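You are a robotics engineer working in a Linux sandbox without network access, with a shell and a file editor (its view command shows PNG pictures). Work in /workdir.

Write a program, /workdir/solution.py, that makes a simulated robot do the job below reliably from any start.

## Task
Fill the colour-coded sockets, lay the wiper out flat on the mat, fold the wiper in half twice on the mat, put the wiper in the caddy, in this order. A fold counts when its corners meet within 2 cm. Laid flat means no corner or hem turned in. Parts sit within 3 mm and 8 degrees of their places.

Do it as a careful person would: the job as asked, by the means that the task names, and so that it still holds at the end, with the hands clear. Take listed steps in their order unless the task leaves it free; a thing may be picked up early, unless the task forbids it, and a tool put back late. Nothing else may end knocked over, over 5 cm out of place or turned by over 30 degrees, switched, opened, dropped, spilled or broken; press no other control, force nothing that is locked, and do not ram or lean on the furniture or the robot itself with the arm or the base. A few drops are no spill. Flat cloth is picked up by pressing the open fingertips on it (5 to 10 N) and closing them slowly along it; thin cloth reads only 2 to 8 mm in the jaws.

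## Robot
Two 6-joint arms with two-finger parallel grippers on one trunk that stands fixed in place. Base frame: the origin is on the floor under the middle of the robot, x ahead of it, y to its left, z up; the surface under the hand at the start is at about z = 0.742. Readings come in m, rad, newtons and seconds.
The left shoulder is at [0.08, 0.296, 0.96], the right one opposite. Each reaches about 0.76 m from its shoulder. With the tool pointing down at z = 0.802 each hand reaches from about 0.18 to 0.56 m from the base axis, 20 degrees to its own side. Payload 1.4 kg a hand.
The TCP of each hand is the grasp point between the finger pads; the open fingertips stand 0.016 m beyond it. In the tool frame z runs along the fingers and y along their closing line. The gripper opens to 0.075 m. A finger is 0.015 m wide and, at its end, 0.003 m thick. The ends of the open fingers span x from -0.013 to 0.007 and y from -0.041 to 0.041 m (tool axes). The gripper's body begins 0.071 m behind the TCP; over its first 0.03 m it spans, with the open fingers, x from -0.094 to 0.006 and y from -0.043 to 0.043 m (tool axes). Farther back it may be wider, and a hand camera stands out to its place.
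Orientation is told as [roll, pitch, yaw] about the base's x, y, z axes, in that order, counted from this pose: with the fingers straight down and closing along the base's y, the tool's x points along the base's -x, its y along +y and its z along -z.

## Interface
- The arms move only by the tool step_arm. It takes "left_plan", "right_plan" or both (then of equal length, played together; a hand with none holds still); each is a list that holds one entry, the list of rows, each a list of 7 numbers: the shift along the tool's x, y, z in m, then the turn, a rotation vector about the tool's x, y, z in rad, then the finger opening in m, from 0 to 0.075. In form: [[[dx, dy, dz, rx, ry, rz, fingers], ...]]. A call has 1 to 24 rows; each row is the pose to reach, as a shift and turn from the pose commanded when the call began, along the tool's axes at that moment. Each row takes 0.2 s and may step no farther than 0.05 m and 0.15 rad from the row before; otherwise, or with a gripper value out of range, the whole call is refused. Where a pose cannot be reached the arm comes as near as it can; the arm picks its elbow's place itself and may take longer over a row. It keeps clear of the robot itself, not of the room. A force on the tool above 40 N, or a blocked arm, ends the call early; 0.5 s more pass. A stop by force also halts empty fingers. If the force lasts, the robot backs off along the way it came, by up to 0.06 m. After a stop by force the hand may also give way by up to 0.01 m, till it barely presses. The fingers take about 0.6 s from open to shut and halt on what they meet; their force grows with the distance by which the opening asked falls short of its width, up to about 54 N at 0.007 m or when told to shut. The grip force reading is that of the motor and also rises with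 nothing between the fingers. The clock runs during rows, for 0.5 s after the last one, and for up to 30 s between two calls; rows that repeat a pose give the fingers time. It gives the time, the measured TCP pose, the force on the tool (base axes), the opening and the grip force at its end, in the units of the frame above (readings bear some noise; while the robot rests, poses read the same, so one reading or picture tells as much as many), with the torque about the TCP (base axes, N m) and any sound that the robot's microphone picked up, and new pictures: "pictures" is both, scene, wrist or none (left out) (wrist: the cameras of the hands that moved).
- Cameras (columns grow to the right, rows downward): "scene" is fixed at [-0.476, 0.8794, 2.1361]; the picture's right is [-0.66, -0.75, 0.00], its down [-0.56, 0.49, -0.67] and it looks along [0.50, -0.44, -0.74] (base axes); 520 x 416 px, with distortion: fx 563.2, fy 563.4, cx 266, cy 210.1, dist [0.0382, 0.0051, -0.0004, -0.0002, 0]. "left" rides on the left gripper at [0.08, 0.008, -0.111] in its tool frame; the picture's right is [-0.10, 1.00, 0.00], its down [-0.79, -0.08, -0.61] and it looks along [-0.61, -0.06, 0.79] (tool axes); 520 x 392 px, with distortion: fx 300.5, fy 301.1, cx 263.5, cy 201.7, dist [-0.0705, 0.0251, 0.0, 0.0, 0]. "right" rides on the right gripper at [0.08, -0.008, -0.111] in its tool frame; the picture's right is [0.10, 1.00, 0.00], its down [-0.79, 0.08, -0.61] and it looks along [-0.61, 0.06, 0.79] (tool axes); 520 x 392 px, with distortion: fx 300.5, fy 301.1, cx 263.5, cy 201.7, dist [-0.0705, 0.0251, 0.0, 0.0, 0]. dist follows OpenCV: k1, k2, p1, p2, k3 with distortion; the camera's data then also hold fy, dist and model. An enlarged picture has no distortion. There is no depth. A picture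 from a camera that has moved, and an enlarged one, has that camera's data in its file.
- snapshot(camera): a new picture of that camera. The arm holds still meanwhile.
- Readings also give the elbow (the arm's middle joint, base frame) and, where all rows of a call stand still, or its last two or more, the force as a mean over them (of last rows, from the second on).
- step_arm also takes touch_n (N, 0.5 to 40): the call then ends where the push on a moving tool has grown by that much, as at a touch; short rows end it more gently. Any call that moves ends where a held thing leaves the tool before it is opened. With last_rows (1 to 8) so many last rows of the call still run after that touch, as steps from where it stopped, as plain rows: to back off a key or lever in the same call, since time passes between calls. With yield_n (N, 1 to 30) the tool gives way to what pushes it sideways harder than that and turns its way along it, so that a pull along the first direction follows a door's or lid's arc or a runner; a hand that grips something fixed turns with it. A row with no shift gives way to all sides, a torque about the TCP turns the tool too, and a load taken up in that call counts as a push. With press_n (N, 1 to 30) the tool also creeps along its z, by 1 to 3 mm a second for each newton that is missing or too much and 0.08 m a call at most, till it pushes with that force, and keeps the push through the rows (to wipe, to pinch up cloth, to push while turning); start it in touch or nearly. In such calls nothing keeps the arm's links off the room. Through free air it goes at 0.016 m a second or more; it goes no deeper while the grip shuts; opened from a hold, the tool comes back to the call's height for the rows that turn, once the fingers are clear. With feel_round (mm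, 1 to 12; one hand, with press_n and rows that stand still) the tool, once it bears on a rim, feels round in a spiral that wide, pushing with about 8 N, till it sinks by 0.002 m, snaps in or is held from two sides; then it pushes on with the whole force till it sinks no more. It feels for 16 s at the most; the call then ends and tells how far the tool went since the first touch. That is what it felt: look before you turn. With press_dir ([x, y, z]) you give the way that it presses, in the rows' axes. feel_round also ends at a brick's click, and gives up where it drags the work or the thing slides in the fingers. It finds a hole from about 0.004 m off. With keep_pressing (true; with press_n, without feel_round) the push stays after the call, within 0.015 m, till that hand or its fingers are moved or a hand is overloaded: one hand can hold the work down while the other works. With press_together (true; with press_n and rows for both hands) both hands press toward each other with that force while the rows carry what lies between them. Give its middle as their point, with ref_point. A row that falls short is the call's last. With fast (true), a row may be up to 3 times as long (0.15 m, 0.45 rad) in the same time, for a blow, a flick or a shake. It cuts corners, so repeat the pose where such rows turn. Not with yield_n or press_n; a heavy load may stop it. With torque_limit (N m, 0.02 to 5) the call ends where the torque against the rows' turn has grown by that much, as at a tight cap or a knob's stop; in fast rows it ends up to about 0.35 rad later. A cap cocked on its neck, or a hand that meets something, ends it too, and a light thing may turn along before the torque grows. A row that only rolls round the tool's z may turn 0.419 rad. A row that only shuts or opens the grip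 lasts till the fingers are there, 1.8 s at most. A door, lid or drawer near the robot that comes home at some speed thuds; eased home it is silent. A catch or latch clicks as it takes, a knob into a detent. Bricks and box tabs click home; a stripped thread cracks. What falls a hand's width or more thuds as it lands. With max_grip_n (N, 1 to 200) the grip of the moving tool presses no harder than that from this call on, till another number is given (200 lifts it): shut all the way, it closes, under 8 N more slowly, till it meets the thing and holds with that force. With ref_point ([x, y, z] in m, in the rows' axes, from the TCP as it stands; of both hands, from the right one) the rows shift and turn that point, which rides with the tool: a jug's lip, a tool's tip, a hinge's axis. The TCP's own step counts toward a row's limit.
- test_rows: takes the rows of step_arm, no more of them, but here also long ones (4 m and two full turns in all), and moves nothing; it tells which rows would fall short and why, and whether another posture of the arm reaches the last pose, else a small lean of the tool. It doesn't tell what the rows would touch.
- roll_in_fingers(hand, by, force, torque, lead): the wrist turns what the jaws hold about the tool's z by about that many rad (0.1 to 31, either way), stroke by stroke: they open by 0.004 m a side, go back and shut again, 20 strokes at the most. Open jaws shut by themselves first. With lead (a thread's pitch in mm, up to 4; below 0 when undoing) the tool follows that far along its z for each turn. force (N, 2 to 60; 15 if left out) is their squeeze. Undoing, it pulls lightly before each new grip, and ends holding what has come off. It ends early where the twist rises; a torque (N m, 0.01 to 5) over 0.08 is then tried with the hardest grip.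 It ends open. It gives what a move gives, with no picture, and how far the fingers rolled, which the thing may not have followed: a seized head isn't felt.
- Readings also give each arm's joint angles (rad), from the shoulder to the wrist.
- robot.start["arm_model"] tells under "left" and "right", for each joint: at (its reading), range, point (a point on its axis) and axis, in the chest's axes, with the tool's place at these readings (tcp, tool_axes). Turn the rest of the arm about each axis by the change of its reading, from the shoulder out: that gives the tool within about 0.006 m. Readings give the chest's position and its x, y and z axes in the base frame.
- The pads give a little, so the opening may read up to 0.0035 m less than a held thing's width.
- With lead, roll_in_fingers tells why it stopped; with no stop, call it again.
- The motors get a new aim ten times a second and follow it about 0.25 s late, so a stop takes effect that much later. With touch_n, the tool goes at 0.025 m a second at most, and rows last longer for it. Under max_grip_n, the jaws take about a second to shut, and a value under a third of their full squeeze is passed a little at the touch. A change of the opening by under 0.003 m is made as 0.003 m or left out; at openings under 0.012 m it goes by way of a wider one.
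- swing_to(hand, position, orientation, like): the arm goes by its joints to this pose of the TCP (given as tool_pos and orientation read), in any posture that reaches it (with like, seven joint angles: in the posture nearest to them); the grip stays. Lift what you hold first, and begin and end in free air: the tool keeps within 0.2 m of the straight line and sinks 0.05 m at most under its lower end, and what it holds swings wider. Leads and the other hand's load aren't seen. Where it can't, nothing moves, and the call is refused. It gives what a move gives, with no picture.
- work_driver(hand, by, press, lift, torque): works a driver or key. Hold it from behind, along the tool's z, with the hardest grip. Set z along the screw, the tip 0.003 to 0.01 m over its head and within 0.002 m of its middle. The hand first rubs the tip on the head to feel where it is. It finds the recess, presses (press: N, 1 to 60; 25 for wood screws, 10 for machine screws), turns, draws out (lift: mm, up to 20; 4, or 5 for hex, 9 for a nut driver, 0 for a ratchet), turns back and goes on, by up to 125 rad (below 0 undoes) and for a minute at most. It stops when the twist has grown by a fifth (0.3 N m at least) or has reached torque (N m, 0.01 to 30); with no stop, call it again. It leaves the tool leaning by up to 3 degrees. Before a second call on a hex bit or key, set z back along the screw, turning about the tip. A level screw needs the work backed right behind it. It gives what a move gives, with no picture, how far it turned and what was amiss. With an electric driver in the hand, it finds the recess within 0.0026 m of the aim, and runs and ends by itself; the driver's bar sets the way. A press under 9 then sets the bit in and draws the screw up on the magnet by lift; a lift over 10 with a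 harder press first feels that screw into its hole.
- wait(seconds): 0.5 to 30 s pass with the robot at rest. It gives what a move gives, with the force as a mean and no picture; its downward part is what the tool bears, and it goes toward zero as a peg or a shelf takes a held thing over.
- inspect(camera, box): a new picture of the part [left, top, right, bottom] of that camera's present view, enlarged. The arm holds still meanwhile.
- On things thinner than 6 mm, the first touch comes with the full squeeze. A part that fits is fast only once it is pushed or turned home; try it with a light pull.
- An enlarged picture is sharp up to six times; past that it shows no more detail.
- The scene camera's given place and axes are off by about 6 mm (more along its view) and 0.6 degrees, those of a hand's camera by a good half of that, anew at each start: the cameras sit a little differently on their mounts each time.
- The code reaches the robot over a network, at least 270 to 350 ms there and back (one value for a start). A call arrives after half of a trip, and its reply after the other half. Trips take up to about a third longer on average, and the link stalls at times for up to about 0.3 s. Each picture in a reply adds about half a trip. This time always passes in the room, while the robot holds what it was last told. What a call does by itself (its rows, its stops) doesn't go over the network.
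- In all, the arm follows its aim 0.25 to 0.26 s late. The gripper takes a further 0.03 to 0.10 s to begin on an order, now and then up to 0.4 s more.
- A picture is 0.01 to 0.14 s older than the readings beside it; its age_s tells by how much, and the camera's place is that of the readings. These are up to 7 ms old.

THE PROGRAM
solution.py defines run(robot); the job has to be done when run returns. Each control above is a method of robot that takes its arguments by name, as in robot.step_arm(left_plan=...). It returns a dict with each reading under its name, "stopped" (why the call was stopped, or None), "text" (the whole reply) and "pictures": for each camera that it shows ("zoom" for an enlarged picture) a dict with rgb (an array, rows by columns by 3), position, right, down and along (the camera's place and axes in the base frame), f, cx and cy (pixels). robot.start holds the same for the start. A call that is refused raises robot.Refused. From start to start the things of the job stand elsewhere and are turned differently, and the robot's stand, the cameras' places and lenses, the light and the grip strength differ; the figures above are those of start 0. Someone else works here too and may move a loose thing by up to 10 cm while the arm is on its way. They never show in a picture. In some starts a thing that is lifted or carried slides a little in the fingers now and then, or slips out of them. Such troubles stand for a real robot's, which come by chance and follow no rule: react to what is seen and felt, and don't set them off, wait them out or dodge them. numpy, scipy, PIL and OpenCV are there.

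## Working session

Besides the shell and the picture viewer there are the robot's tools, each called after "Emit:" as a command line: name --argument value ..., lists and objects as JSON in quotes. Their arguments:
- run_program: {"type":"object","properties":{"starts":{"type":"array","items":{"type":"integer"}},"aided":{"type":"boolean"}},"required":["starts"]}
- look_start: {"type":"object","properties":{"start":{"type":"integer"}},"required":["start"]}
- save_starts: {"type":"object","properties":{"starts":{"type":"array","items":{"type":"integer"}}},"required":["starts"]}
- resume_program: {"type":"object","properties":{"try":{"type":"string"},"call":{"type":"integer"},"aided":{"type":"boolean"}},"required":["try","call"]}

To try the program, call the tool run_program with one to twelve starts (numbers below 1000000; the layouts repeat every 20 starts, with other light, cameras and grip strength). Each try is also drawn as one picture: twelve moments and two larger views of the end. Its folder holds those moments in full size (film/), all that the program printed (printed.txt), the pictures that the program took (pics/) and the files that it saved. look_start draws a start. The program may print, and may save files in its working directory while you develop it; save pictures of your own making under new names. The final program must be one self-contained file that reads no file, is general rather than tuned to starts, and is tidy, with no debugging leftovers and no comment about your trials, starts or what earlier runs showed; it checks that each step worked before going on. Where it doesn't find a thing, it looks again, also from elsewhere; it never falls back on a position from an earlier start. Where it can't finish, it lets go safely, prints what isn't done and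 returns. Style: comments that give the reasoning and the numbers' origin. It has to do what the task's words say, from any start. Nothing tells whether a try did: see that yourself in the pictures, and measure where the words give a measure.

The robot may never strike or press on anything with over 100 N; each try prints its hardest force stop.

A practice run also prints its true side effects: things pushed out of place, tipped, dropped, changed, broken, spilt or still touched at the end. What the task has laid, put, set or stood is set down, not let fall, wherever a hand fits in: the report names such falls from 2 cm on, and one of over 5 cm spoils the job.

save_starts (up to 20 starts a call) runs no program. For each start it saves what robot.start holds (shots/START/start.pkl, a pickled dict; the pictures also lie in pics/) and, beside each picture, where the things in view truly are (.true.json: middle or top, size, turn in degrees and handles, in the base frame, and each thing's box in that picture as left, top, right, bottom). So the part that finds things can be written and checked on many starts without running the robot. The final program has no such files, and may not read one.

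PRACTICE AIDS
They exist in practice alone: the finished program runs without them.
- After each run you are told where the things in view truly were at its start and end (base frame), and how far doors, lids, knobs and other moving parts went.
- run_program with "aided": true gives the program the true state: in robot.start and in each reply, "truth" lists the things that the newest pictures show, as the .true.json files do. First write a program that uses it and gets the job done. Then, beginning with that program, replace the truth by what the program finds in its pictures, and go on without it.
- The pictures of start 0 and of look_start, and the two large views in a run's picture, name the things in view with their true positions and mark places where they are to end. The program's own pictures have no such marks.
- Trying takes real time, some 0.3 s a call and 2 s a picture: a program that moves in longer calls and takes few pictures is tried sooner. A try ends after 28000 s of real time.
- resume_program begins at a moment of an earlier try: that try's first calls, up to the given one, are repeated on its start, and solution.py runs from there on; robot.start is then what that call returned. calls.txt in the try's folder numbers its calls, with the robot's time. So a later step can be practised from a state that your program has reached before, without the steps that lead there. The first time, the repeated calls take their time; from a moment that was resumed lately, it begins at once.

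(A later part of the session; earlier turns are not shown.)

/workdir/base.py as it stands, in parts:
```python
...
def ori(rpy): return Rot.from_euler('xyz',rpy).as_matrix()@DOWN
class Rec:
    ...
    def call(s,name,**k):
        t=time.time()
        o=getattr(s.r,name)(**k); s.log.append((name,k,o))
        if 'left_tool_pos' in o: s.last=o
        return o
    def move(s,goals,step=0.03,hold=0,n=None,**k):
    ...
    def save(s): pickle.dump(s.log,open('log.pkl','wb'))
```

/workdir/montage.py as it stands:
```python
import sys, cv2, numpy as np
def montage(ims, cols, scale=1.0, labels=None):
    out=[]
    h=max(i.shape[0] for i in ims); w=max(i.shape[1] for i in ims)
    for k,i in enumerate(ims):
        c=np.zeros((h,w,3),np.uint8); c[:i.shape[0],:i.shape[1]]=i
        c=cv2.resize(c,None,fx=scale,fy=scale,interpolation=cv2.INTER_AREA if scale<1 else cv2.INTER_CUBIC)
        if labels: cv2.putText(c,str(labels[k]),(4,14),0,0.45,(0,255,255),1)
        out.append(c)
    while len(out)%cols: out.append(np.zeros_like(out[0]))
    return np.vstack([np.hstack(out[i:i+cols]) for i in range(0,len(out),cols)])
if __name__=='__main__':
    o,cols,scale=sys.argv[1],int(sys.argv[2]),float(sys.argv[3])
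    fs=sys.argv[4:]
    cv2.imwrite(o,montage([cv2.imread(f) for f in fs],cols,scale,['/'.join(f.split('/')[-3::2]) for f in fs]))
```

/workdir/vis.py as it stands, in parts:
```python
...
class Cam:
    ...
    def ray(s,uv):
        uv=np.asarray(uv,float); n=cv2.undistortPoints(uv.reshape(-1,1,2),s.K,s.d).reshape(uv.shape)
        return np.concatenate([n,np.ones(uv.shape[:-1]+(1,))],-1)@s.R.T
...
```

View /workdir/tmp/a.png

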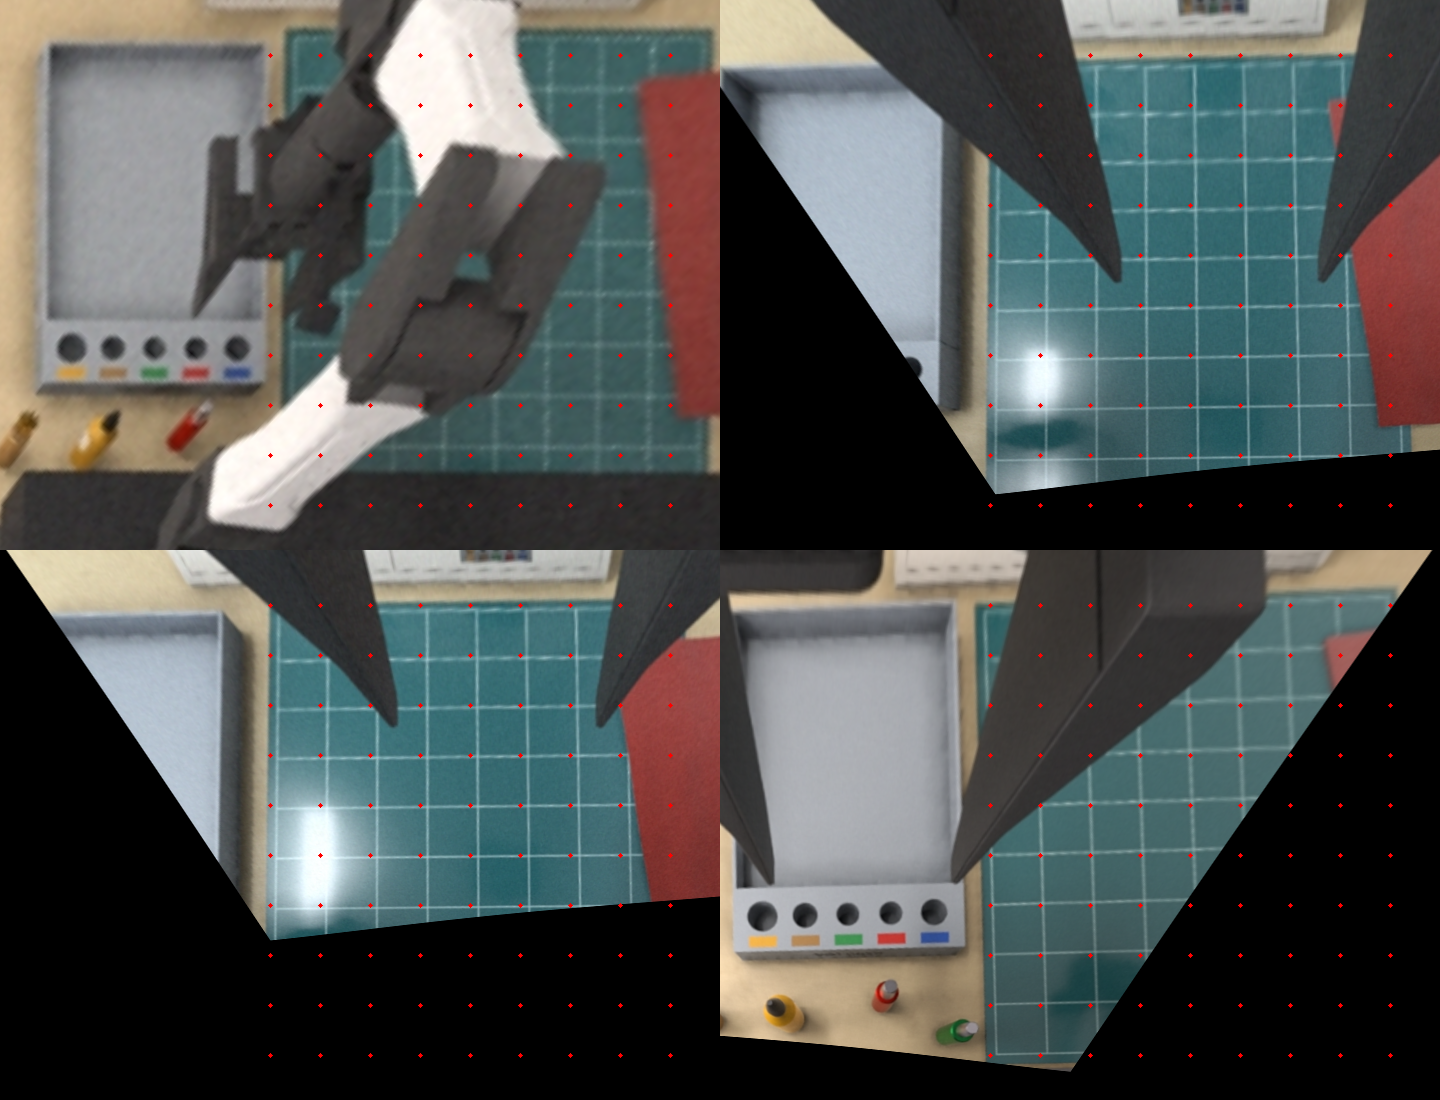

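```bash
cd /workdir; cat >> vis.py <<'E'
def ridge_points(rgb):
    f=rgb.astype(np.float32)
    g=cv2.GaussianBlur(f[...,0]*0.5+f[...,1]*0.5,(0,0),1.2)
    gx=cv2.Sobel(g,-1,1,0,ksize=3)/8; gy=cv2.Sobel(g,-1,0,1,ksize=3)/8
    xx=cv2.Sobel(g,-1,2,0,ksize=3)/4; yy=cv2.Sobel(g,-1,0,2,ksize=3)/4; xy=cv2.Sobel(g,-1,1,1,ksize=3)/4
    lam=(xx+yy)/2-np.hypot((xx-yy)/2,xy)
    th=0.5*np.arctan2(2*xy,xx-yy)+np.pi/2; nx,ny=np.cos(th),np.sin(th)
    t=-(gx*nx+gy*ny)/np.minimum(lam,-1e-3)
    b=cv2.medianBlur(rgb,11).astype(np.float32)
    teal=(b[...,1]>1.15*b[...,0]+3)&(b[...,2]>1.15*b[...,0]+3)&(b[...,1]>0.8*b[...,2])
    teal=cv2.erode(teal.astype(np.uint8),np.ones((3,3)))>0
    m=teal&(lam<-1.2)&(np.abs(t*nx)<0.55)&(np.abs(t*ny)<0.55)
    m[:3]=m[-3:]=0;m[:,:3]=m[:,-3:]=0
    v,u=np.nonzero(m)
    return np.stack([u+(t*nx)[m],v+(t*ny)[m]],1),np.stack([-ny[m],nx[m]],1)
def fit_grid(cam,mat,x0=None):
    uv,tg=ridge_points(cam.rgb)
    d0=cam.ray(uv); d1=cam.ray(uv+tg)
    def plane(x,d):
        d=d@Rot.from_rotvec(x[3:]).as_matrix().T; p=cam.p+x[:3]
        return (p+d*((0.742-p[2])/d[:,2])[:,None])[:,:2]-mat
    x=np.zeros(6) if x0 is None else x0.copy()
    P=plane(x,d0); T=plane(x,d1)-P; T/=np.linalg.norm(T,axis=1)[:,None]
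    ax=(np.abs(T[:,0])>np.abs(T[:,1])).astype(int)  # the coordinate that is constant
    ok=(np.abs(T).max(1)>0.95)&(np.abs(P[:,0])<0.25)&(np.abs(P[:,1])<0.23)&(d0[:,2]<0)
    d0,ax,uv,tg=d0[ok],ax[ok],uv[ok],tg[ok]; i=np.arange(len(ax))
    dn=cam.ray(uv+tg[:,::-1]*[1,-1]); sc=np.abs(plane(x,dn)-plane(x,d0))[i,ax]
    off=np.where(ax==0,0.025,0)
    def res(x,sel):
        c=plane(x,d0)[i,ax]-off
        return np.concatenate([(((c+0.025)%0.05-0.025)/sc)[sel],x[:3]/0.02,x[3:]/0.1])
    dist=np.linalg.norm(plane(x,d0)+mat-cam.p[:2],axis=1)
    for lim,fs in ((np.percentile(dist,40),5),(np.percentile(dist,70),2),(9,0.5)):
        r=least_squares(res,x,args=(dist<lim,),loss='cauchy',f_scale=fs,x_scale=0.01); x=r.x
    e=r.fun[:-6]
    return x,np.median(np.abs(e)),(np.abs(e)<1).mean(),len(e)
E
cat > t1.py <<'E'
from vis import *
L=pickle.load(open('runs/003_start0/log.pkl','rb'))
from base import ori
for i,(n,k,o) in enumerate(L):
    for h in ('left','right'):
        if h in o.get('pictures',{}) and h+'_tool_pos' in o:
            cam=Cam(o['pictures'][h]); x,*q=fit_grid(cam,np.array([0.42,-0.07]))
            tcp=np.array(o[h+'_tool_pos']); d=cam.p+x[:3]+Rot.from_rotvec(x[3:]).apply(tcp-cam.p)-tcp
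            print(i,h,np.round(tcp,2),np.round(o[h+'_orientation'],1),'cam',np.round(x[:3]*1000,1),np.round(np.degrees(x[3:]),2),'tcp',np.round(d*1000,1),np.round(q,2))
E
python3 t1.py
```

```text
0 left [0.32 0.23 0.96] [-0.  0.  0.] cam [-2.9  1.  -0.2] [ 0.81 -0.97 -0.93] tcp [-1.2  1.2  1.1] [5.000e-02 9.900e-01 2.751e+03]
0 right [ 0.27 -0.04  1.  ] [-0.  0.  0.] cam [-7.6  7.6 -6.6] [ 0.43 -1.54 -0.54] tcp [-4.6  7.7 -4.3] [8.000e-02 9.500e-01 4.056e+03]
1 left [0.27 0.27 0.93] [-0.  0.  0.] cam [-2.9  1.1  0.1] [ 0.8  -0.87 -1.05] tcp [-1.4  1.2  1.3] [5.000e-02 1.000e+00 2.223e+03]
1 right [ 0.3  -0.3   0.99] [-0.  0. -0.] cam [-5.9  5.3 -5. ] [-0.14 -1.52 -0.53] tcp [-2.9  4.3 -2.8] [8.00e-02 9.70e-01 2.58e+03]
9 right [ 0.3  -0.1   0.95] [0. 0. 0.] cam [-6.   6.3 -6.1] [ 0.38 -1.54 -0.67] tcp [-3.   6.1 -3.8] [7.000e-02 9.600e-01 4.112e+03]
10 right [ 0.4  -0.1   0.95] [ 0. -0.  0.] cam [-6.8  7.2 -6.3] [ 0.26 -1.54 -0.47] tcp [-3.8  7.  -4.1] [7.000e-02 9.600e-01 3.427e+03]
11 right [ 0.3  -0.1   0.95] [0. 0. 0.] cam [-6.   6.2 -6.3] [ 0.34 -1.51 -0.69] tcp [-3.   5.9 -4.1] [7.000e-02 9.600e-01 4.115e+03]
12 right [ 0.3  -0.1   0.85] [ 0. -0.  0.] cam [-5.3  6.7 -6.1] [ 0.34 -1.53 -0.61] tcp [-2.3  6.5 -3.8] [7.0e-02 9.5e-01 4.7e+03]
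13 right [ 0.3  -0.1   0.95] [-0.  0.  0.] cam [-5.7  6.3 -6.5] [ 0.39 -1.63 -0.71] tcp [-2.5  6.  -4.1] [8.000e-02 9.600e-01 4.169e+03]
14 right [ 0.3  -0.2   0.95] [-0.  0.  0.] cam [-6.   6.4 -5.9] [ 0.17 -1.62 -0.51] tcp [-2.8  6.  -3.5] [7.000e-02 9.700e-01 3.733e+03]
15 right [ 0.3  -0.1   0.95] [ 0. -0.  0.] cam [-5.9  6.5 -6.1] [ 0.41 -1.59 -0.67] tcp [-2.8  6.3 -3.7] [7.000e-02 9.600e-01 4.051e+03]
16 right [ 0.3  -0.    0.95] [0. 0. 0.] cam [-6.3  7.1 -6.7] [ 0.48 -1.46 -0.68] tcp [-3.4  7.  -4.5] [7.000e-02 9.600e-01 4.262e+03]
17 right [ 0.3  -0.1   0.95] [-0.  0. -0.] cam [-6.8  7.4 -6.2] [ 0.34 -1.51 -0.51] tcp [-3.9  7.3 -4. ] [7.00e-02 9.60e-01 4.16e+03]
18 right [ 0.45 -0.15  0.85] [ 0. -0.  0.] cam [-5.6  6.8 -6.2] [ 0.09 -1.46 -0.5 ] tcp [-2.8  6.3 -4.1] [6.000e-02 9.700e-01 3.375e+03]
19 right [ 0.25 -0.15  0.85] [-0.  0.  0.] cam [-5.   6.3 -6.1] [ 0.33 -1.61 -0.72] tcp [-1.8  5.9 -3.8] [6.000e-02 9.500e-01 4.533e+03]
20 right [ 0.33 -0.1   0.9 ] [-0.   0.3 -0. ] cam [-7.5  7.1 -6.9] [ 0.09 -1.91 -0.38] tcp [-3.2  7.  -5.3] [6.000e-02 9.400e-01 4.683e+03]
21 right [ 0.33 -0.1   0.9 ] [ 0.  -0.3  0. ] cam [-4.   6.6 -5.8] [ 0.63 -1.35 -0.63] tcp [-2.   6.3 -3.1] [7.000e-02 9.800e-01 3.691e+03]
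22 right [ 0.33 -0.1   0.9 ] [ 0.  -0.   0.5] cam [-8.3  4.8 -6.4] [ 0.42 -1.49 -0.55] tcp [-5.   5.  -4.3] [6.000e-02 9.800e-01 5.083e+03]
23 right [ 0.33 -0.1   0.9 ] [-0.   0.  -0.5] cam [-3.2  7.9 -5.8] [ 0.16 -1.55 -0.48] tcp [-0.4  7.6 -3.8] [5.000e-02 9.700e-01 4.749e+03]
24 right [ 0.33 -0.1   0.9 ] [ 0.3  0.  -0. ] cam [-6.2  7.3 -3.8] [ 0.07 -1.35 -0.6 ] tcp [-3.3  6.6 -1.8] [7.000e-02 9.500e-01 4.231e+03]
25 right [ 0.33 -0.1   0.9 ] [-0.3 -0.   0. ] cam [-4.9  5.6 -9. ] [ 0.75 -1.84 -0.64] tcp [-1.7  6.1 -6.6] [6.000e-02 9.700e-01 4.039e+03]
26 right [ 0.33 -0.1   0.9 ] [-0.  0. -0.] cam [-6.3  7.2 -6.2] [ 0.26 -1.53 -0.48] tcp [-3.3  7.  -4. ] [6.000e-02 9.600e-01 4.262e+03]
58 right [ 0.33 -0.1   0.8 ] [ 0. -0. -0.] cam [-5.1  6.6 -6.1] [ 0.27 -1.5  -0.6 ] tcp [-2.1  6.2 -3.9] [7.000e-02 9.300e-01 4.301e+03]
59 right [ 0.33 -0.1   0.76] [ 0. -0.  0.] cam [-4.4  6.1 -6.5] [ 0.28 -1.47 -0.62] tcp [-1.5  5.8 -4.4] [7.00e-02 9.30e-01 3.61e+03]
```

```bash
cd /workdir; cat >> vis.py <<'E'
def grid_pose(cam):
    """rotation first, then height and phase; returns cam with the grid's lines at multiples of 5 cm"""
    uv,tg=ridge_points(cam.rgb)
    if len(uv)<200: return None
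    d=cam.ray(uv); n=np.cross(d,cam.ray(uv+tg)); n/=np.linalg.norm(n,axis=1)[:,None]
    w=np.zeros(3)
    for fs in (0.08,0.03,0.015):
        def res(w):
            m=Rot.from_rotvec(w).apply(n); return np.where(np.abs(m[:,0])<np.abs(m[:,1]),m[:,0],m[:,1])
        w=least_squares(res,w,loss='cauchy',f_scale=fs).x
    m=Rot.from_rotvec(w).apply(n); ok=(np.abs(m[:,:2]).min(1)<0.08)
    D=Rot.from_rotvec(w).apply(d); ok&=D[:,2]<-0.3*np.linalg.norm(D,axis=1)
    ax=(np.abs(m[:,0])<np.abs(m[:,1])).astype(int)[ok]; D=D[ok]; s=(D[:,:2]/-D[:,2:])[np.arange(len(ax)),ax]
    hs=cam.p[2]-0.742+np.arange(-0.03,0.03,0.001); wt=1/(1+s*s)
    z=np.array([[(wt*np.exp(2j*np.pi*s*h/0.05))[ax==a].sum() for a in (0,1)] for h in hs])
    k=np.abs(z).sum(1).argmax(); ph=-np.angle(z[k])/2/np.pi*0.05
    return w,hs[k],ph
E
cat > t1.py <<'E'
from vis import *
import json
for s in range(20):
    o=pickle.load(open(f'shots/{s}/start.pkl','rb'))
    mat=[t for c in('scene','right') for t in json.load(open(f'shots/{s}/pics/000_{c}.true.json'))['things'] if t['name']=='mat'][0]['top'][:2]
    for h in ('left','right'):
        cam=Cam(o['pictures'][h]); g=grid_pose(cam)
        if g is None: continue
        w,H,ph=g; t=((ph+np.array(mat)+[0.025,0]-cam.p[:2])+0.025)%0.05-0.025
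        x0=np.r_[t,0.742+H-cam.p[2],w]
        x,*q=fit_grid(cam,np.array(mat),x0)
        tcp=np.array(o[h+'_tool_pos']); d=cam.p+x[:3]+Rot.from_rotvec(x[3:]).apply(tcp-cam.p)-tcp
        print(s,h[0],np.round(np.degrees(x0[3:]),1),'cam',np.round(x[:3]*1000,1),np.round(np.degrees(x[3:]),2),'tcp',np.round(d*1000,1),'%.2f %.2f %d'%tuple(q))
E
python3 t1.py
```

```text
0 l [ 0.4  0.3 -0.2] cam [-2.9  1.  -0.2] [ 0.81 -0.97 -0.93] tcp [-1.2  1.2  1.1] 0.05 0.99 2754
0 r [ 2.9  2.4 -0.7] cam [-7.6  7.6 -6.6] [ 0.43 -1.54 -0.54] tcp [-4.6  7.7 -4.3] 0.08 0.95 4065Traceback (most recent call last):
  File "/workdir/t1.py", line 11, in <module>
    x,*q=fit_grid(cam,np.array(mat),x0)
         ~~~~~~~~^^^^^^^^^^^^^^^^^^^^^^
  File "/workdir/vis.py", line 54, in fit_grid
    dn=cam.ray(uv+tg[:,::-1]*[1,-1]); sc=np.abs(plane(x,dn)-plane(x,d0))[i,ax]
  File "/workdir/vis.py", line 19, in ray
    uv=np.asarray(uv,float); n=cv2.undistortPoints(uv.reshape(-1,1,2),s.K,s.d).reshape(uv.shape)
                               ~~~~~~~~~~~~~~~~~~~^^^^^^^^^^^^^^^^^^^^^^^^^^^^
cv2.error: OpenCV(4.12.0) /io/opencv/modules/calib3d/src/undistort.dispatch.cpp:347: error: (-215:Assertion failed) CV_IS_MAT(_src) && CV_IS_MAT(_dst) && (_src->rows == 1 || _src->cols == 1) && (_dst->rows == 1 || _dst->cols == 1) && _src->cols + _src->rows - 1 == _dst->rows + _dst->cols - 1 && (CV_MAT_TYPE(_src->type) == CV_32FC2 || CV_MAT_TYPE(_src->type) == CV_64FC2) && (CV_MAT_TYPE(_dst->type) == CV_32FC2 || CV_MAT_TYPE(_dst->type) == CV_64FC2) in function 'cvUndistortPointsInternal'
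```

```bash
cd /workdir; cat >> vis.py <<'E'
def grid_pose(cam):
    uv,tg=ridge_points(cam.rgb)
    if len(uv)<200: return None
    d=cam.ray(uv); d/=np.linalg.norm(d,axis=1)[:,None]; n=np.cross(d,cam.ray(uv+tg)); n/=np.linalg.norm(n,axis=1)[:,None]
    ax=(np.abs(n[:,0])<np.abs(n[:,1])).astype(int); ok=(np.abs(n[:,:2]).min(1)<0.3)
    N=[];A=[];W=[];keep=np.zeros(len(uv),bool); ij=np.round(uv).astype(int)
    for a in (0,1):
        sel=np.nonzero(ok&(ax==a))[0]; m=np.zeros(cam.rgb.shape[:2],np.uint8); m[ij[sel,1],ij[sel,0]]=1
        k,lab=cv2.connectedComponents(m); l=lab[ij[sel,1],ij[sel,0]]
        for c in np.nonzero(np.bincount(l)>=12)[0]:
            i=sel[l==c]; _,sv,vt=np.linalg.svd(d[i],full_matrices=False)
            if sv[2]/np.sqrt(len(i))<0.5/cam.K[0,0]: N.append(vt[2]);A.append(1-a);W.append(min(len(i),50)/30); keep[i]=True
    N,A,W=map(np.array,(N,A,W)); 
    if (A==0).sum()<4 or (A==1).sum()<4: return None
    w=np.zeros(3)
    for fs in (0.05,0.01):
        w=least_squares(lambda w:Rot.from_rotvec(w).apply(N)[np.arange(len(A)),A]*W,w,loss='cauchy',f_scale=fs).x
    D=Rot.from_rotvec(w).apply(d); ok=keep&(D[:,2]<-0.3)
    ax=ax[ok]; D=D[ok]; s=(D[:,:2]/-D[:,2:])[np.arange(len(ax)),ax]
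    hs=cam.p[2]-0.742+np.arange(-0.03,0.03,0.001); wt=1/(1+s*s)
    z=np.array([[(wt*np.exp(2j*np.pi*s*h/0.05))[ax==a].sum() for a in (0,1)] for h in hs])
    k=np.abs(z).sum(1).argmax(); ph=-np.angle(z[k])/2/np.pi*0.05
    return w,hs[k],ph
E
python3 t1.py
```

```text
0 l [ 1.3 -0.1 -1.1] cam [-3.   1.  -0.2] [ 0.81 -0.97 -0.93] tcp [-1.2  1.2  1.1] 0.05 0.99 2755
0 r [ 0.7 -0.9 -0.5] cam [-7.6  7.6 -6.6] [ 0.43 -1.54 -0.54] tcp [-4.6  7.7 -4.3] 0.08 0.95 4058
1 l [-2.5  2.2 -4.6] cam [-49.6 -45.5   4.7] [-1.3  -0.63 -2.32] tcp [-48.7 -51.3   5.8] 0.09 0.99 931
1 r [-0.6  0.4  1.4] cam [-0.3 -3.7  4.2] [-0.58  0.14  1.38] tcp [-0.8 -2.8  3.9] 0.08 0.93 4135
2 l [ 0.4  0.9 -2.5] cam [-0.4  2.3  3.6] [-0.13  0.18 -2.41] tcp [-1.1 -1.3  3.4] 0.06 0.99 2429
2 r [0.4 2.7 0.9] cam [ 0.9 -5.8  8.7] [0.39 2.43 0.82] tcp [-4.  -3.9  5.5] 0.09 0.94 3245
3 l [-0.6  2.4 -0.6] cam [3.8 3.2 1.1] [-2.83  2.19 -0.98] tcp [-0.6 -3.7 -1.5] 0.09 0.99 1023
3 r [-1.8  0.  -4.4] cam [ 1.1  5.9 -1.3] [-1.63 -0.26 -4.32] tcp [ 1.8 -3.3 -1. ] 0.08 0.93 3932
4 l [5.  2.4 0.3] cam [ 5.3 -3.9  3.9] [3.34 2.34 0.08] tcp [0.7 2.7 0.4] 0.06 0.97 2698
4 r [-1.2 -2.9  1.7] cam [-8.1 -1.4 -0.7] [-1.14 -3.16  1.66] tcp [-2.3 -1.1  3.7] 0.07 0.94 4159
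5 l [1.  0.1 0. ] cam [ 1.2  3.2 -4.9] [ 0.04 -0.56  0.03] tcp [ 2.3  3.3 -4.1] 0.06 0.98 2808
5 r [0.2 1.5 0. ] cam [-0.  -6.3  6.7] [ 0.09  1.14 -0.01] tcp [-2.2 -6.1  5.2] 0.08 0.95 3887
6 l [-1.1  0.2 -0.9] cam [-0.9  0.7 -2.5] [-1.9  -0.58 -0.81] tcp [ 0.1 -4.1 -1.3] 0.05 0.99 3267
6 r [-1.8 -0.8  1.9] cam [-0.4 -2.7  3.7] [-1.87 -1.07  1.96] tcp [ 1.3 -3.6  4.9] 0.07 0.96 4178
7 l [-2.1 -2.1  2.3] cam [-10.7  -6.1  -3.1] [-2.33 -2.74  2.35] tcp [-5.1 -7.3  1.1] 0.06 0.97 3742
7 r [-0.3  2.2 -4.1] cam [0.2 5.  7.6] [-0.62  2.03 -4.16] tcp [-3.4 -1.9  4.8] 0.08 0.96 3818
8 l [ 0.4 -2.   3.1] cam [-6.2 -5.9 -3.4] [-0.26 -2.58  3.17] tcp [-0.9 -1.9  0.3] 0.07 0.96 2310
8 r [ 2.6 -3.9  1.9] cam [-11.3   5.7  -8.7] [ 2.74 -4.47  1.84] tcp [-3.3 13.5 -1.7] 0.10 0.95 3105
9 l [ 2.1 -1.3  0.5] cam [-2.9 -2.3 -1.9] [ 1.35 -1.98  0.57] tcp [0.9 1.1 0.8] 0.05 0.99 2606
9 r [ 2.3 -4.2  0.7] cam [-8.5 -3.7 -3.9] [ 2.42 -4.38  0.7 ] tcp [-0.3  1.9  2.8] 0.07 0.98 3921
10 l [ 0.4 -1.2  2.9] cam [ 1.2 -1.9 -8.3] [-0.26 -1.77  2.99] tcp [ 4.9  1.9 -5.7] 0.05 0.99 2266
10 r [ 2.2 -2.6  0.1] cam [-11.6   2.6  -5.7] [ 2.18 -2.96  0.11] tcp [-6.1  6.9 -1.1] 0.08 0.99 3790
11 l [0.2 2.6 1.1] cam [3.7 0.1 2.7] [-0.43  1.93  1.18] tcp [0.1 0.9 0.2] 0.06 0.98 2902
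11 r [ 1.2  1.5 -1.2] cam [ 0.5 -2.4  3.7] [ 1.24  1.05 -1.14] tcp [-1.3 -1.6  2.5] 0.08 0.96 3948
12 l [-2.2 -2.8  1.4] cam [-8.4 -4.7 -1.6] [-2.72 -3.45  1.45] tcp [-1.6 -7.8  3.8] 0.07 0.99 3588
12 r [-2.5  4.2 -1.3] cam [ 9.7 -5.4 13.9] [-2.5   4.11 -1.26] tcp [  1.8 -12.    8.2] 0.08 0.94 3693
13 l [ 3.4  0.3 -1.8] cam [ 2.1  1.5 -3.4] [ 2.61 -0.49 -1.7 ] tcp [ 2.8  4.2 -3.1] 0.05 0.99 3137
13 r [ 0.8 -1.5  0.2] cam [-3.9 -2.1  0.6] [ 0.71 -1.9   0.16] tcp [-0.3 -0.5  3.5] 0.07 0.98 3751
14 l [0.5 3.2 1.6] cam [ 5.5  4.6 -1.3] [-0.01  2.58  1.69] tcp [ 0.6  6.9 -4.8] 0.06 0.98 3358
14 r [-2.5  0.9 -2.3] cam [ 1.8 -1.2  2.5] [-2.44  0.5  -2.31] tcp [ 1.  -9.1  1.6] 0.08 0.95 4224
15 l [ 1.1 -2.7  0.3] cam [-8.5 -5.8 -6.2] [ 0.45 -3.49  0.36] tcp [-1.8 -4.4 -1.2] 0.06 0.97 3381
15 r [ 1.9 -2.2  4.2] cam [-7.7 -0.7 -8.4] [ 2.25 -2.36  4.31] tcp [-4.1  9.7 -4.5] 0.08 0.96 3913
16 l [ 0.4 -0.9  0. ] cam [-4.2 -3.8  3.2] [-0.24 -1.69  0.08] tcp [-0.9 -4.2  5.6] 0.07 0.98 3163
16 r [ 2.   0.7 -3.3] cam [-1.5  1.8  6.1] [ 2.01  0.4  -3.3 ] tcp [-1.9  1.1  5.7] 0.08 0.94 3545
17 l [ 1.4 -1.1 -1. ] cam [-7.5 -2.   0.1] [ 0.34 -2.05 -0.86] tcp [-3.7 -2.6  3. ] 0.07 0.99 3275
17 r [ 3.4 -2.1 -0.5] cam [-8.2  4.8 -2.2] [ 3.31 -2.45 -0.46] tcp [-3.4 10.4  1.9] 0.08 0.99 4160
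18 l [ 4.2 -1.2  3.4] cam [50.6 47.   5.3] [0.58 0.22 1.29] tcp [50.3 50.   5. ] 0.10 0.99 991
18 r [-2.   3.5 -3. ] cam [16.4 -1.9  5. ] [-1.98  3.34 -2.96] tcp [10.1 -9.8  0.2] 0.09 0.89 2585
19 l [1.3 1.  0.6] cam [ 0.2 -0.1  3.3] [0.61 0.31 0.64] tcp [-0.3  2.   2.8] 0.06 0.99 3568
19 r [-1.9 -0.2 -0.4] cam [-0.1  0.3  3.8] [-2.06 -0.59 -0.39] tcp [ 1.1 -4.2  4.5] 0.08 0.91 4324
```

```bash
cd /workdir; cat > kin.py <<'E'
import numpy as np
from scipy.spatial.transform import Rotation as Rot
J=[0,1,3,4,5,6]
def rod(a,t):
    K=np.array([[0,-a[2],a[1]],[a[2],0,-a[0]],[-a[1],a[0],0]]); return np.eye(3)+np.sin(t)*K+(1-np.cos(t))*K@K
class Kin:
    def __init__(s,start,h):
        m=start['arm_model'][h]; c=np.array(start['chest position']); A=np.array(start['chest axes']).T
        s.at=np.array(m['at'])[J]; s.lim=np.array(m['range'])[J]; s.pt=c+np.array(m['point'])[J]@A.T
        s.ax=np.array(m['axis'])[J]@A.T; s.ax/=np.linalg.norm(s.ax,axis=1)[:,None]
        s.p=c+A@m['tcp']; u,_,vt=np.linalg.svd(A@np.array(m['tool_axes']).T); s.R=u@vt
    def fk(s,q,full=False):
        R=np.eye(3); t=np.zeros(3); ax=[];pt=[]
        for a,c,d in zip(s.ax,s.pt,q-s.at):
            ax.append(R@a); pt.append(R@c+t)
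            r=rod(a,d); t=t+R@(c-r@c); R=R@r
        return (R@s.p+t,R@s.R)+((np.array(ax),np.array(pt)) if full else ())
    def ik(s,p,R,q):
        q=np.array(q,float)
        for _ in range(60):
            p1,R1,ax,pt=s.fk(q,True); e=np.r_[p-p1,0.2*Rot.from_matrix(R@R1.T).as_rotvec()]
            if np.linalg.norm(e)<1e-4: return q
            Jm=np.vstack([np.cross(ax,p1-pt).T,0.2*ax.T]); dq=np.linalg.solve(Jm.T@Jm+1e-5*np.eye(6),Jm.T@e)
            q=np.clip(q+dq*min(1,0.4/np.abs(dq).max()),s.lim[:,0],s.lim[:,1])
        return None
E
cat > t2.py <<'E'
from kin import *; from base import ori; import pickle
L=pickle.load(open('runs/003_start0/log.pkl','rb'))
k=Kin(L[0][2],'right')
for n,_,o in L[:27:3]:
    if 'right_tool_pos' in o:
        p,R=k.fk(np.array(o['right_joint angles'])[J]); print(np.round((p-o['right_tool_pos'])*1000,1),np.round(np.degrees(Rot.from_matrix(R@ori(o['right_orientation']).T).as_rotvec()),2))
# reach along x for tilt
for y in (-0.3,-0.1,0.07):
  for pitch in (0.6,0.3,0,-0.2,-0.4,-0.6,-0.8):
    xs=[x for x in np.arange(0.05,0.8,0.01) if (q:=k.ik(np.array([x,y,0.757]),ori([0,pitch,0]),k.at)) is not None and q[2]>0.4]
    print(y,pitch,np.round([min(xs),max(xs)],2) if xs else None,end=' | ')
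  print()
print(ori([0,-0.4,0])[:,2])
E
python3 t2.py
```

```text
[0.4 0.1 0. ] [ 0.02  0.   -0.06]
[-0.1  0.2 -0.2] [-0.08  0.1  -0.  ]
[ 0.3  0.7 -0.1] [ 0.07 -0.03 -0.  ]
[0.2 0.9 0.3] [ 0.14 -0.12  0.11]
[0.4 0.2 0. ] [ 0.05 -0.09 -0.12]
[ 0.1 -0.  -0.2] [-0.08 -0.03  0.01]
[ 0.1  0.3 -0.4] [-0.02  0.03  0.1 ]
-0.3 0.6 [0.05 0.39] | -0.3 0.3 [0.06 0.47] | -0.3 0 [0.12 0.54] | -0.3 -0.2 [0.16 0.59] | -0.3 -0.4 [0.22 0.64] | -0.3 -0.6 [0.27 0.69] | -0.3 -0.8 [0.31 0.73] | 
-0.1 0.6 [0.05 0.36] | -0.1 0.3 [0.05 0.44] | -0.1 0 [0.05 0.51] | -0.1 -0.2 [0.05 0.55] | -0.1 -0.4 [0.05 0.6 ] | -0.1 -0.6 [0.05 0.65] | -0.1 -0.8 [0.08 0.69] | 
0.07 0.6 [0.05 0.26] | 0.07 0.3 [0.05 0.33] | 0.07 0 [0.05 0.4 ] | 0.07 -0.2 [0.05 0.44] | 0.07 -0.4 [0.05 0.49] | 0.07 -0.6 [0.05 0.54] | 0.07 -0.8 [0.05 0.59] | 
[ 0.38941834  0.         -0.92106099]
```

```bash
cd /workdir; cat >> base.py <<'E'
    def sync(s,h,o=None):
        o=o or s.last; s.cmd[h]=(np.array(o[h+'_tool_pos']),s.cmd[h][1])
    def pinch(s,goals,g0=0.03,press=7,n=8,pictures='wrist'):
        s.move({h:([p[0],p[1],0.775],R,g0) for h,(p,R) in goals.items()})
        for h,(p,R) in goals.items():
            s.move({h:([p[0],p[1],0.735],R,g0)},touch_n=3,step=0.004); s.sync(h)
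        for h in goals:
            o=s.call('step_arm',**{h+'_plan':[[[0,0,0,0,0,0,g0]]*4+[[0,0,0,0,0,0,float(g)] for g in np.linspace(g0,0,n+1)[1:]]+[[0,0,0,0,0,0,0]]*2]},press_n=press,pictures=pictures)
            print('pinched',h,o[h+'_tool_pos'],o[h+'_ft_force'],o[h+'_finger_gap'],o[h+'_grasp_force'],o['stopped'],o['text'].split('chest axes')[1].split('\n')[1:])
            s.sync(h); s.gap[h]=0
    def look(s,c=(0.42,-0.15,0.75),half=0.33):
        p=s.r.start['pictures']['scene'] if 'scene' in s.r.start.get('pictures',{}) else s.call('snapshot',camera='scene')['pictures']['scene']
        d=np.array(c)-p['position']; z=d@p['along']; u=p['cx']+p['f']*d@p['right']/z; v=p['cy']+p['f']*d@p['down']/z; w=p['f']*half/z
        o=s.call('inspect',camera='scene',box=[int(max(u-w,0)),int(max(v-0.8*w,0)),int(min(u+w,520)),int(min(v+0.8*w,416))])
        for t in o.get('truth',[]):
            if t['name']=='wiper': print('  wiper',t['own_corners'],t['top_z'],t['lies_open']); s.w=np.array(t['own_corners'])
E
cat base.py > solution.py; cat >> solution.py <<'E'
def run(robot):
    r=Rec(robot)
    try:
        r.move({'left':([0.25,0.45,0.93],ori([0,0,0]),None),'right':([0.3,-0.3,0.95],ori([0,0,0]),None)})
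        r.look()
        R=ori([0,0,0.13])
        r.pinch({'right':([0.44,-0.262],R)},g0=0.03)
        r.look()
        p=r.cmd['right'][0]
        r.move({'right':(p+[0,0,0.025],R,0)},step=0.01,pictures='wrist'); r.look()
        r.move({'right':(p+[0,0.12,0.025],R,0)},step=0.015); r.look()
        r.move({'right':([0.38,0.04,0.782],R,0)},step=0.015,pictures='wrist'); r.look()
        r.move({'right':([0.38,0.04,0.762],R,0)},step=0.01)
        r.move({'right':([0.38,0.04,0.762],R,0.03)},hold=2,pictures='wrist'); r.look()
        r.move({'right':([0.38,0.04,0.82],R,0.03)},step=0.01,pictures='wrist'); r.look()
        r.move({'right':([0.26,-0.08,0.97],ori([0,0,0]),0.075)},pictures='wrist'); r.look()
    finally:
        r.save()
E
cat > show.py <<'E'
import sys,glob,cv2,os
from montage import montage
run=sorted(glob.glob('runs/*'))[-1] if sys.argv[1]=='last' else glob.glob('runs/'+sys.argv[1]+'*')[0]
pat=sys.argv[2]; cols=int(sys.argv[3]); sc=float(sys.argv[4])
fs=sorted(f for p in pat.split(',') for f in glob.glob(f'{run}/pics/{p}.png'))
if len(sys.argv)>5: fs=eval('fs['+sys.argv[5]+']')
print(run,len(fs))
cv2.imwrite('tmp/a.png',montage([cv2.imread(f) for f in fs],cols,sc,[os.path.basename(f) for f in fs]))
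E
```

```text
(no output)
```

Emit:
run_program --starts '[0]' --aided true

```text
start 0: the program ran to its end; ended at 31 s after 19 calls; force stops 0; side effects: none; picture: runs/004_start0/film.png
truly, at the start (base frame, m): oil dropper middle [0.234, 0.334, 0.782], turned 131.0 degrees; tip brush middle [0.233, 0.413, 0.776], turned 118.0 degrees; green gauge middle [0.215, 0.179, 0.773], turned -56.0 degrees; red gauge middle [0.249, 0.243, 0.773], turned -59.0 degrees; wax stick middle [0.323, 0.478, 0.771], turned -139.0 degrees; wiper middle [0.451, -0.362, 0.742], its own corners [[0.273, -0.248, 0.744], [0.298, -0.513, 0.742], [0.635, -0.481, 0.741], [0.603, -0.205, 0.743]], 99% lying open; mat top [0.42, -0.07, 0.742], turned -90.0 degrees; caddy top [0.488, 0.275, 0.744], turned -90.0 degrees; caddy middle [0.46, 0.275, 0.752], turned -90.0 degrees
truly, at the end (base frame, m): oil dropper middle [0.234, 0.334, 0.782], turned 131.0 degrees; tip brush middle [0.233, 0.413, 0.776], turned 118.0 degrees; green gauge middle [0.215, 0.179, 0.773], turned -56.0 degrees; red gauge middle [0.249, 0.243, 0.773], turned -59.0 degrees; wax stick middle [0.323, 0.478, 0.771], turned -139.0 degrees; wiper middle [0.393, -0.056, 0.743], its own corners [[0.218, 0.061, 0.744], [0.247, -0.215, 0.744], [0.579, -0.17, 0.743], [0.533, 0.106, 0.743]], 98% lying open; mat top [0.42, -0.07, 0.742], turned -90.0 degrees; caddy top [0.488, 0.275, 0.744], turned -90.0 degrees; caddy middle [0.46, 0.275, 0.752], turned -90.0 degrees
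t=2.5 left [0.25 0.45 0.93] err mm [-2.9  0.6  0.9] deg [0.2 0.8 0.1] F [-0.7, -0.9, -0.4] gap 0.0749 0.0 
t=2.5 right [ 0.3  -0.3   0.95] err mm [-0.6 -1.5  0.7] deg [-0.2  0.  -0.1] F [0.4, 0.2, 0.7] gap 0.0749 0.1 
  wiper [[0.273, -0.248, 0.744], [0.298, -0.513, 0.742], [0.635, -0.481, 0.741], [0.603, -0.205, 0.743]] 0.75 0.99
t=5.4 right [ 0.44  -0.262  0.775] err mm [-1.5 -1.2  2.3] deg [-0.1  0.1 -0.3] F [-2.8, 0.0, 0.9] gap 0.03 0.1 
t=7.6 right [ 0.44  -0.262  0.735] err mm [ 1.1 -0.4 25.5] deg [-0.1 -0.  -0.2] F [-0.1, 0.1, 0.1] gap 0.03 0.0 STOP stopped in row 7 (right hand): the force on the tool changed by as much as was asked; the commanded pose now lies on the row's line, as far along as the tool got
pinched right [0.442, -0.2603, 0.7586] [-0.9, -0.5, 7.2] 0.0014 53.9 None []
  wiper [[0.285, -0.232, 0.743], [0.298, -0.51, 0.742], [0.634, -0.478, 0.741], [0.595, -0.201, 0.743]] 0.759 0.97
t=14.3 right [ 0.442 -0.26   0.784] err mm [ -2.7  -0.4 -20.7] deg [ 0.2  0.4 -0.2] F [2.4, 0.9, -0.7] gap 0.0014 54.1 
  wiper [[0.285, -0.232, 0.743], [0.298, -0.51, 0.742], [0.634, -0.476, 0.741], [0.592, -0.2, 0.743]] 0.761 0.96
t=17.3 right [ 0.442 -0.14   0.784] err mm [ -2.   -0.5 -16.9] deg [ 0.4  0.2 -0.2] F [-2.6, -1.2, 0.2] gap 0.0014 53.9 
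  wiper [[0.288, -0.1, 0.743], [0.276, -0.377, 0.742], [0.61, -0.376, 0.741], [0.598, -0.098, 0.743]] 0.765 0.94
t=21.2 right [0.38  0.04  0.782] err mm [ -1.4  -0.1 -15.4] deg [ 0.4  0.3 -0.2] F [-1.4, -0.7, 0.6] gap 0.0017 54.6 
  wiper [[0.221, 0.061, 0.743], [0.248, -0.215, 0.744], [0.578, -0.17, 0.743], [0.529, 0.105, 0.743]] 0.764 0.96
t=23.2 right [0.38  0.04  0.762] err mm [-1.2  0.  -1.3] deg [ 0.4  0.3 -0.2] F [1.1, 0.5, 5.7] gap 0.0014 54.0 
t=25.2 right [0.38  0.04  0.762] err mm [-1.  -0.8  1. ] deg [ 0.3  0.6 -0.2] F [0.1, -0.8, 0.8] gap 0.0295 0.0 
  wiper [[0.218, 0.061, 0.744], [0.247, -0.215, 0.744], [0.579, -0.17, 0.743], [0.532, 0.106, 0.743]] 0.755 0.98
t=27.8 right [0.38 0.04 0.82] err mm [ -4.   -2.7 -21.2] deg [-0.3  0.8  0.1] F [-0.5, -1.8, 0.3] gap 0.0295 0.1 
  wiper [[0.218, 0.061, 0.744], [0.247, -0.215, 0.744], [0.579, -0.17, 0.743], [0.533, 0.106, 0.743]] 0.755 0.98
t=30.8 right [ 0.26 -0.08  0.97] err mm [ -1.6  -1.5 -17.9] deg [ 0.3 -0.1  0.6] F [0.7, 0.6, 0.4] gap 0.0749 0.1 
  wiper [[0.218, 0.061, 0.744], [0.247, -0.215, 0.744], [0.579, -0.17, 0.743], [0.533, 0.106, 0.743]] 0.755 0.98
```

```bash
cd /workdir; python3 show.py last '*zoom,*right' 4 0.9 1:
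```

```text
runs/004_start0 14
```

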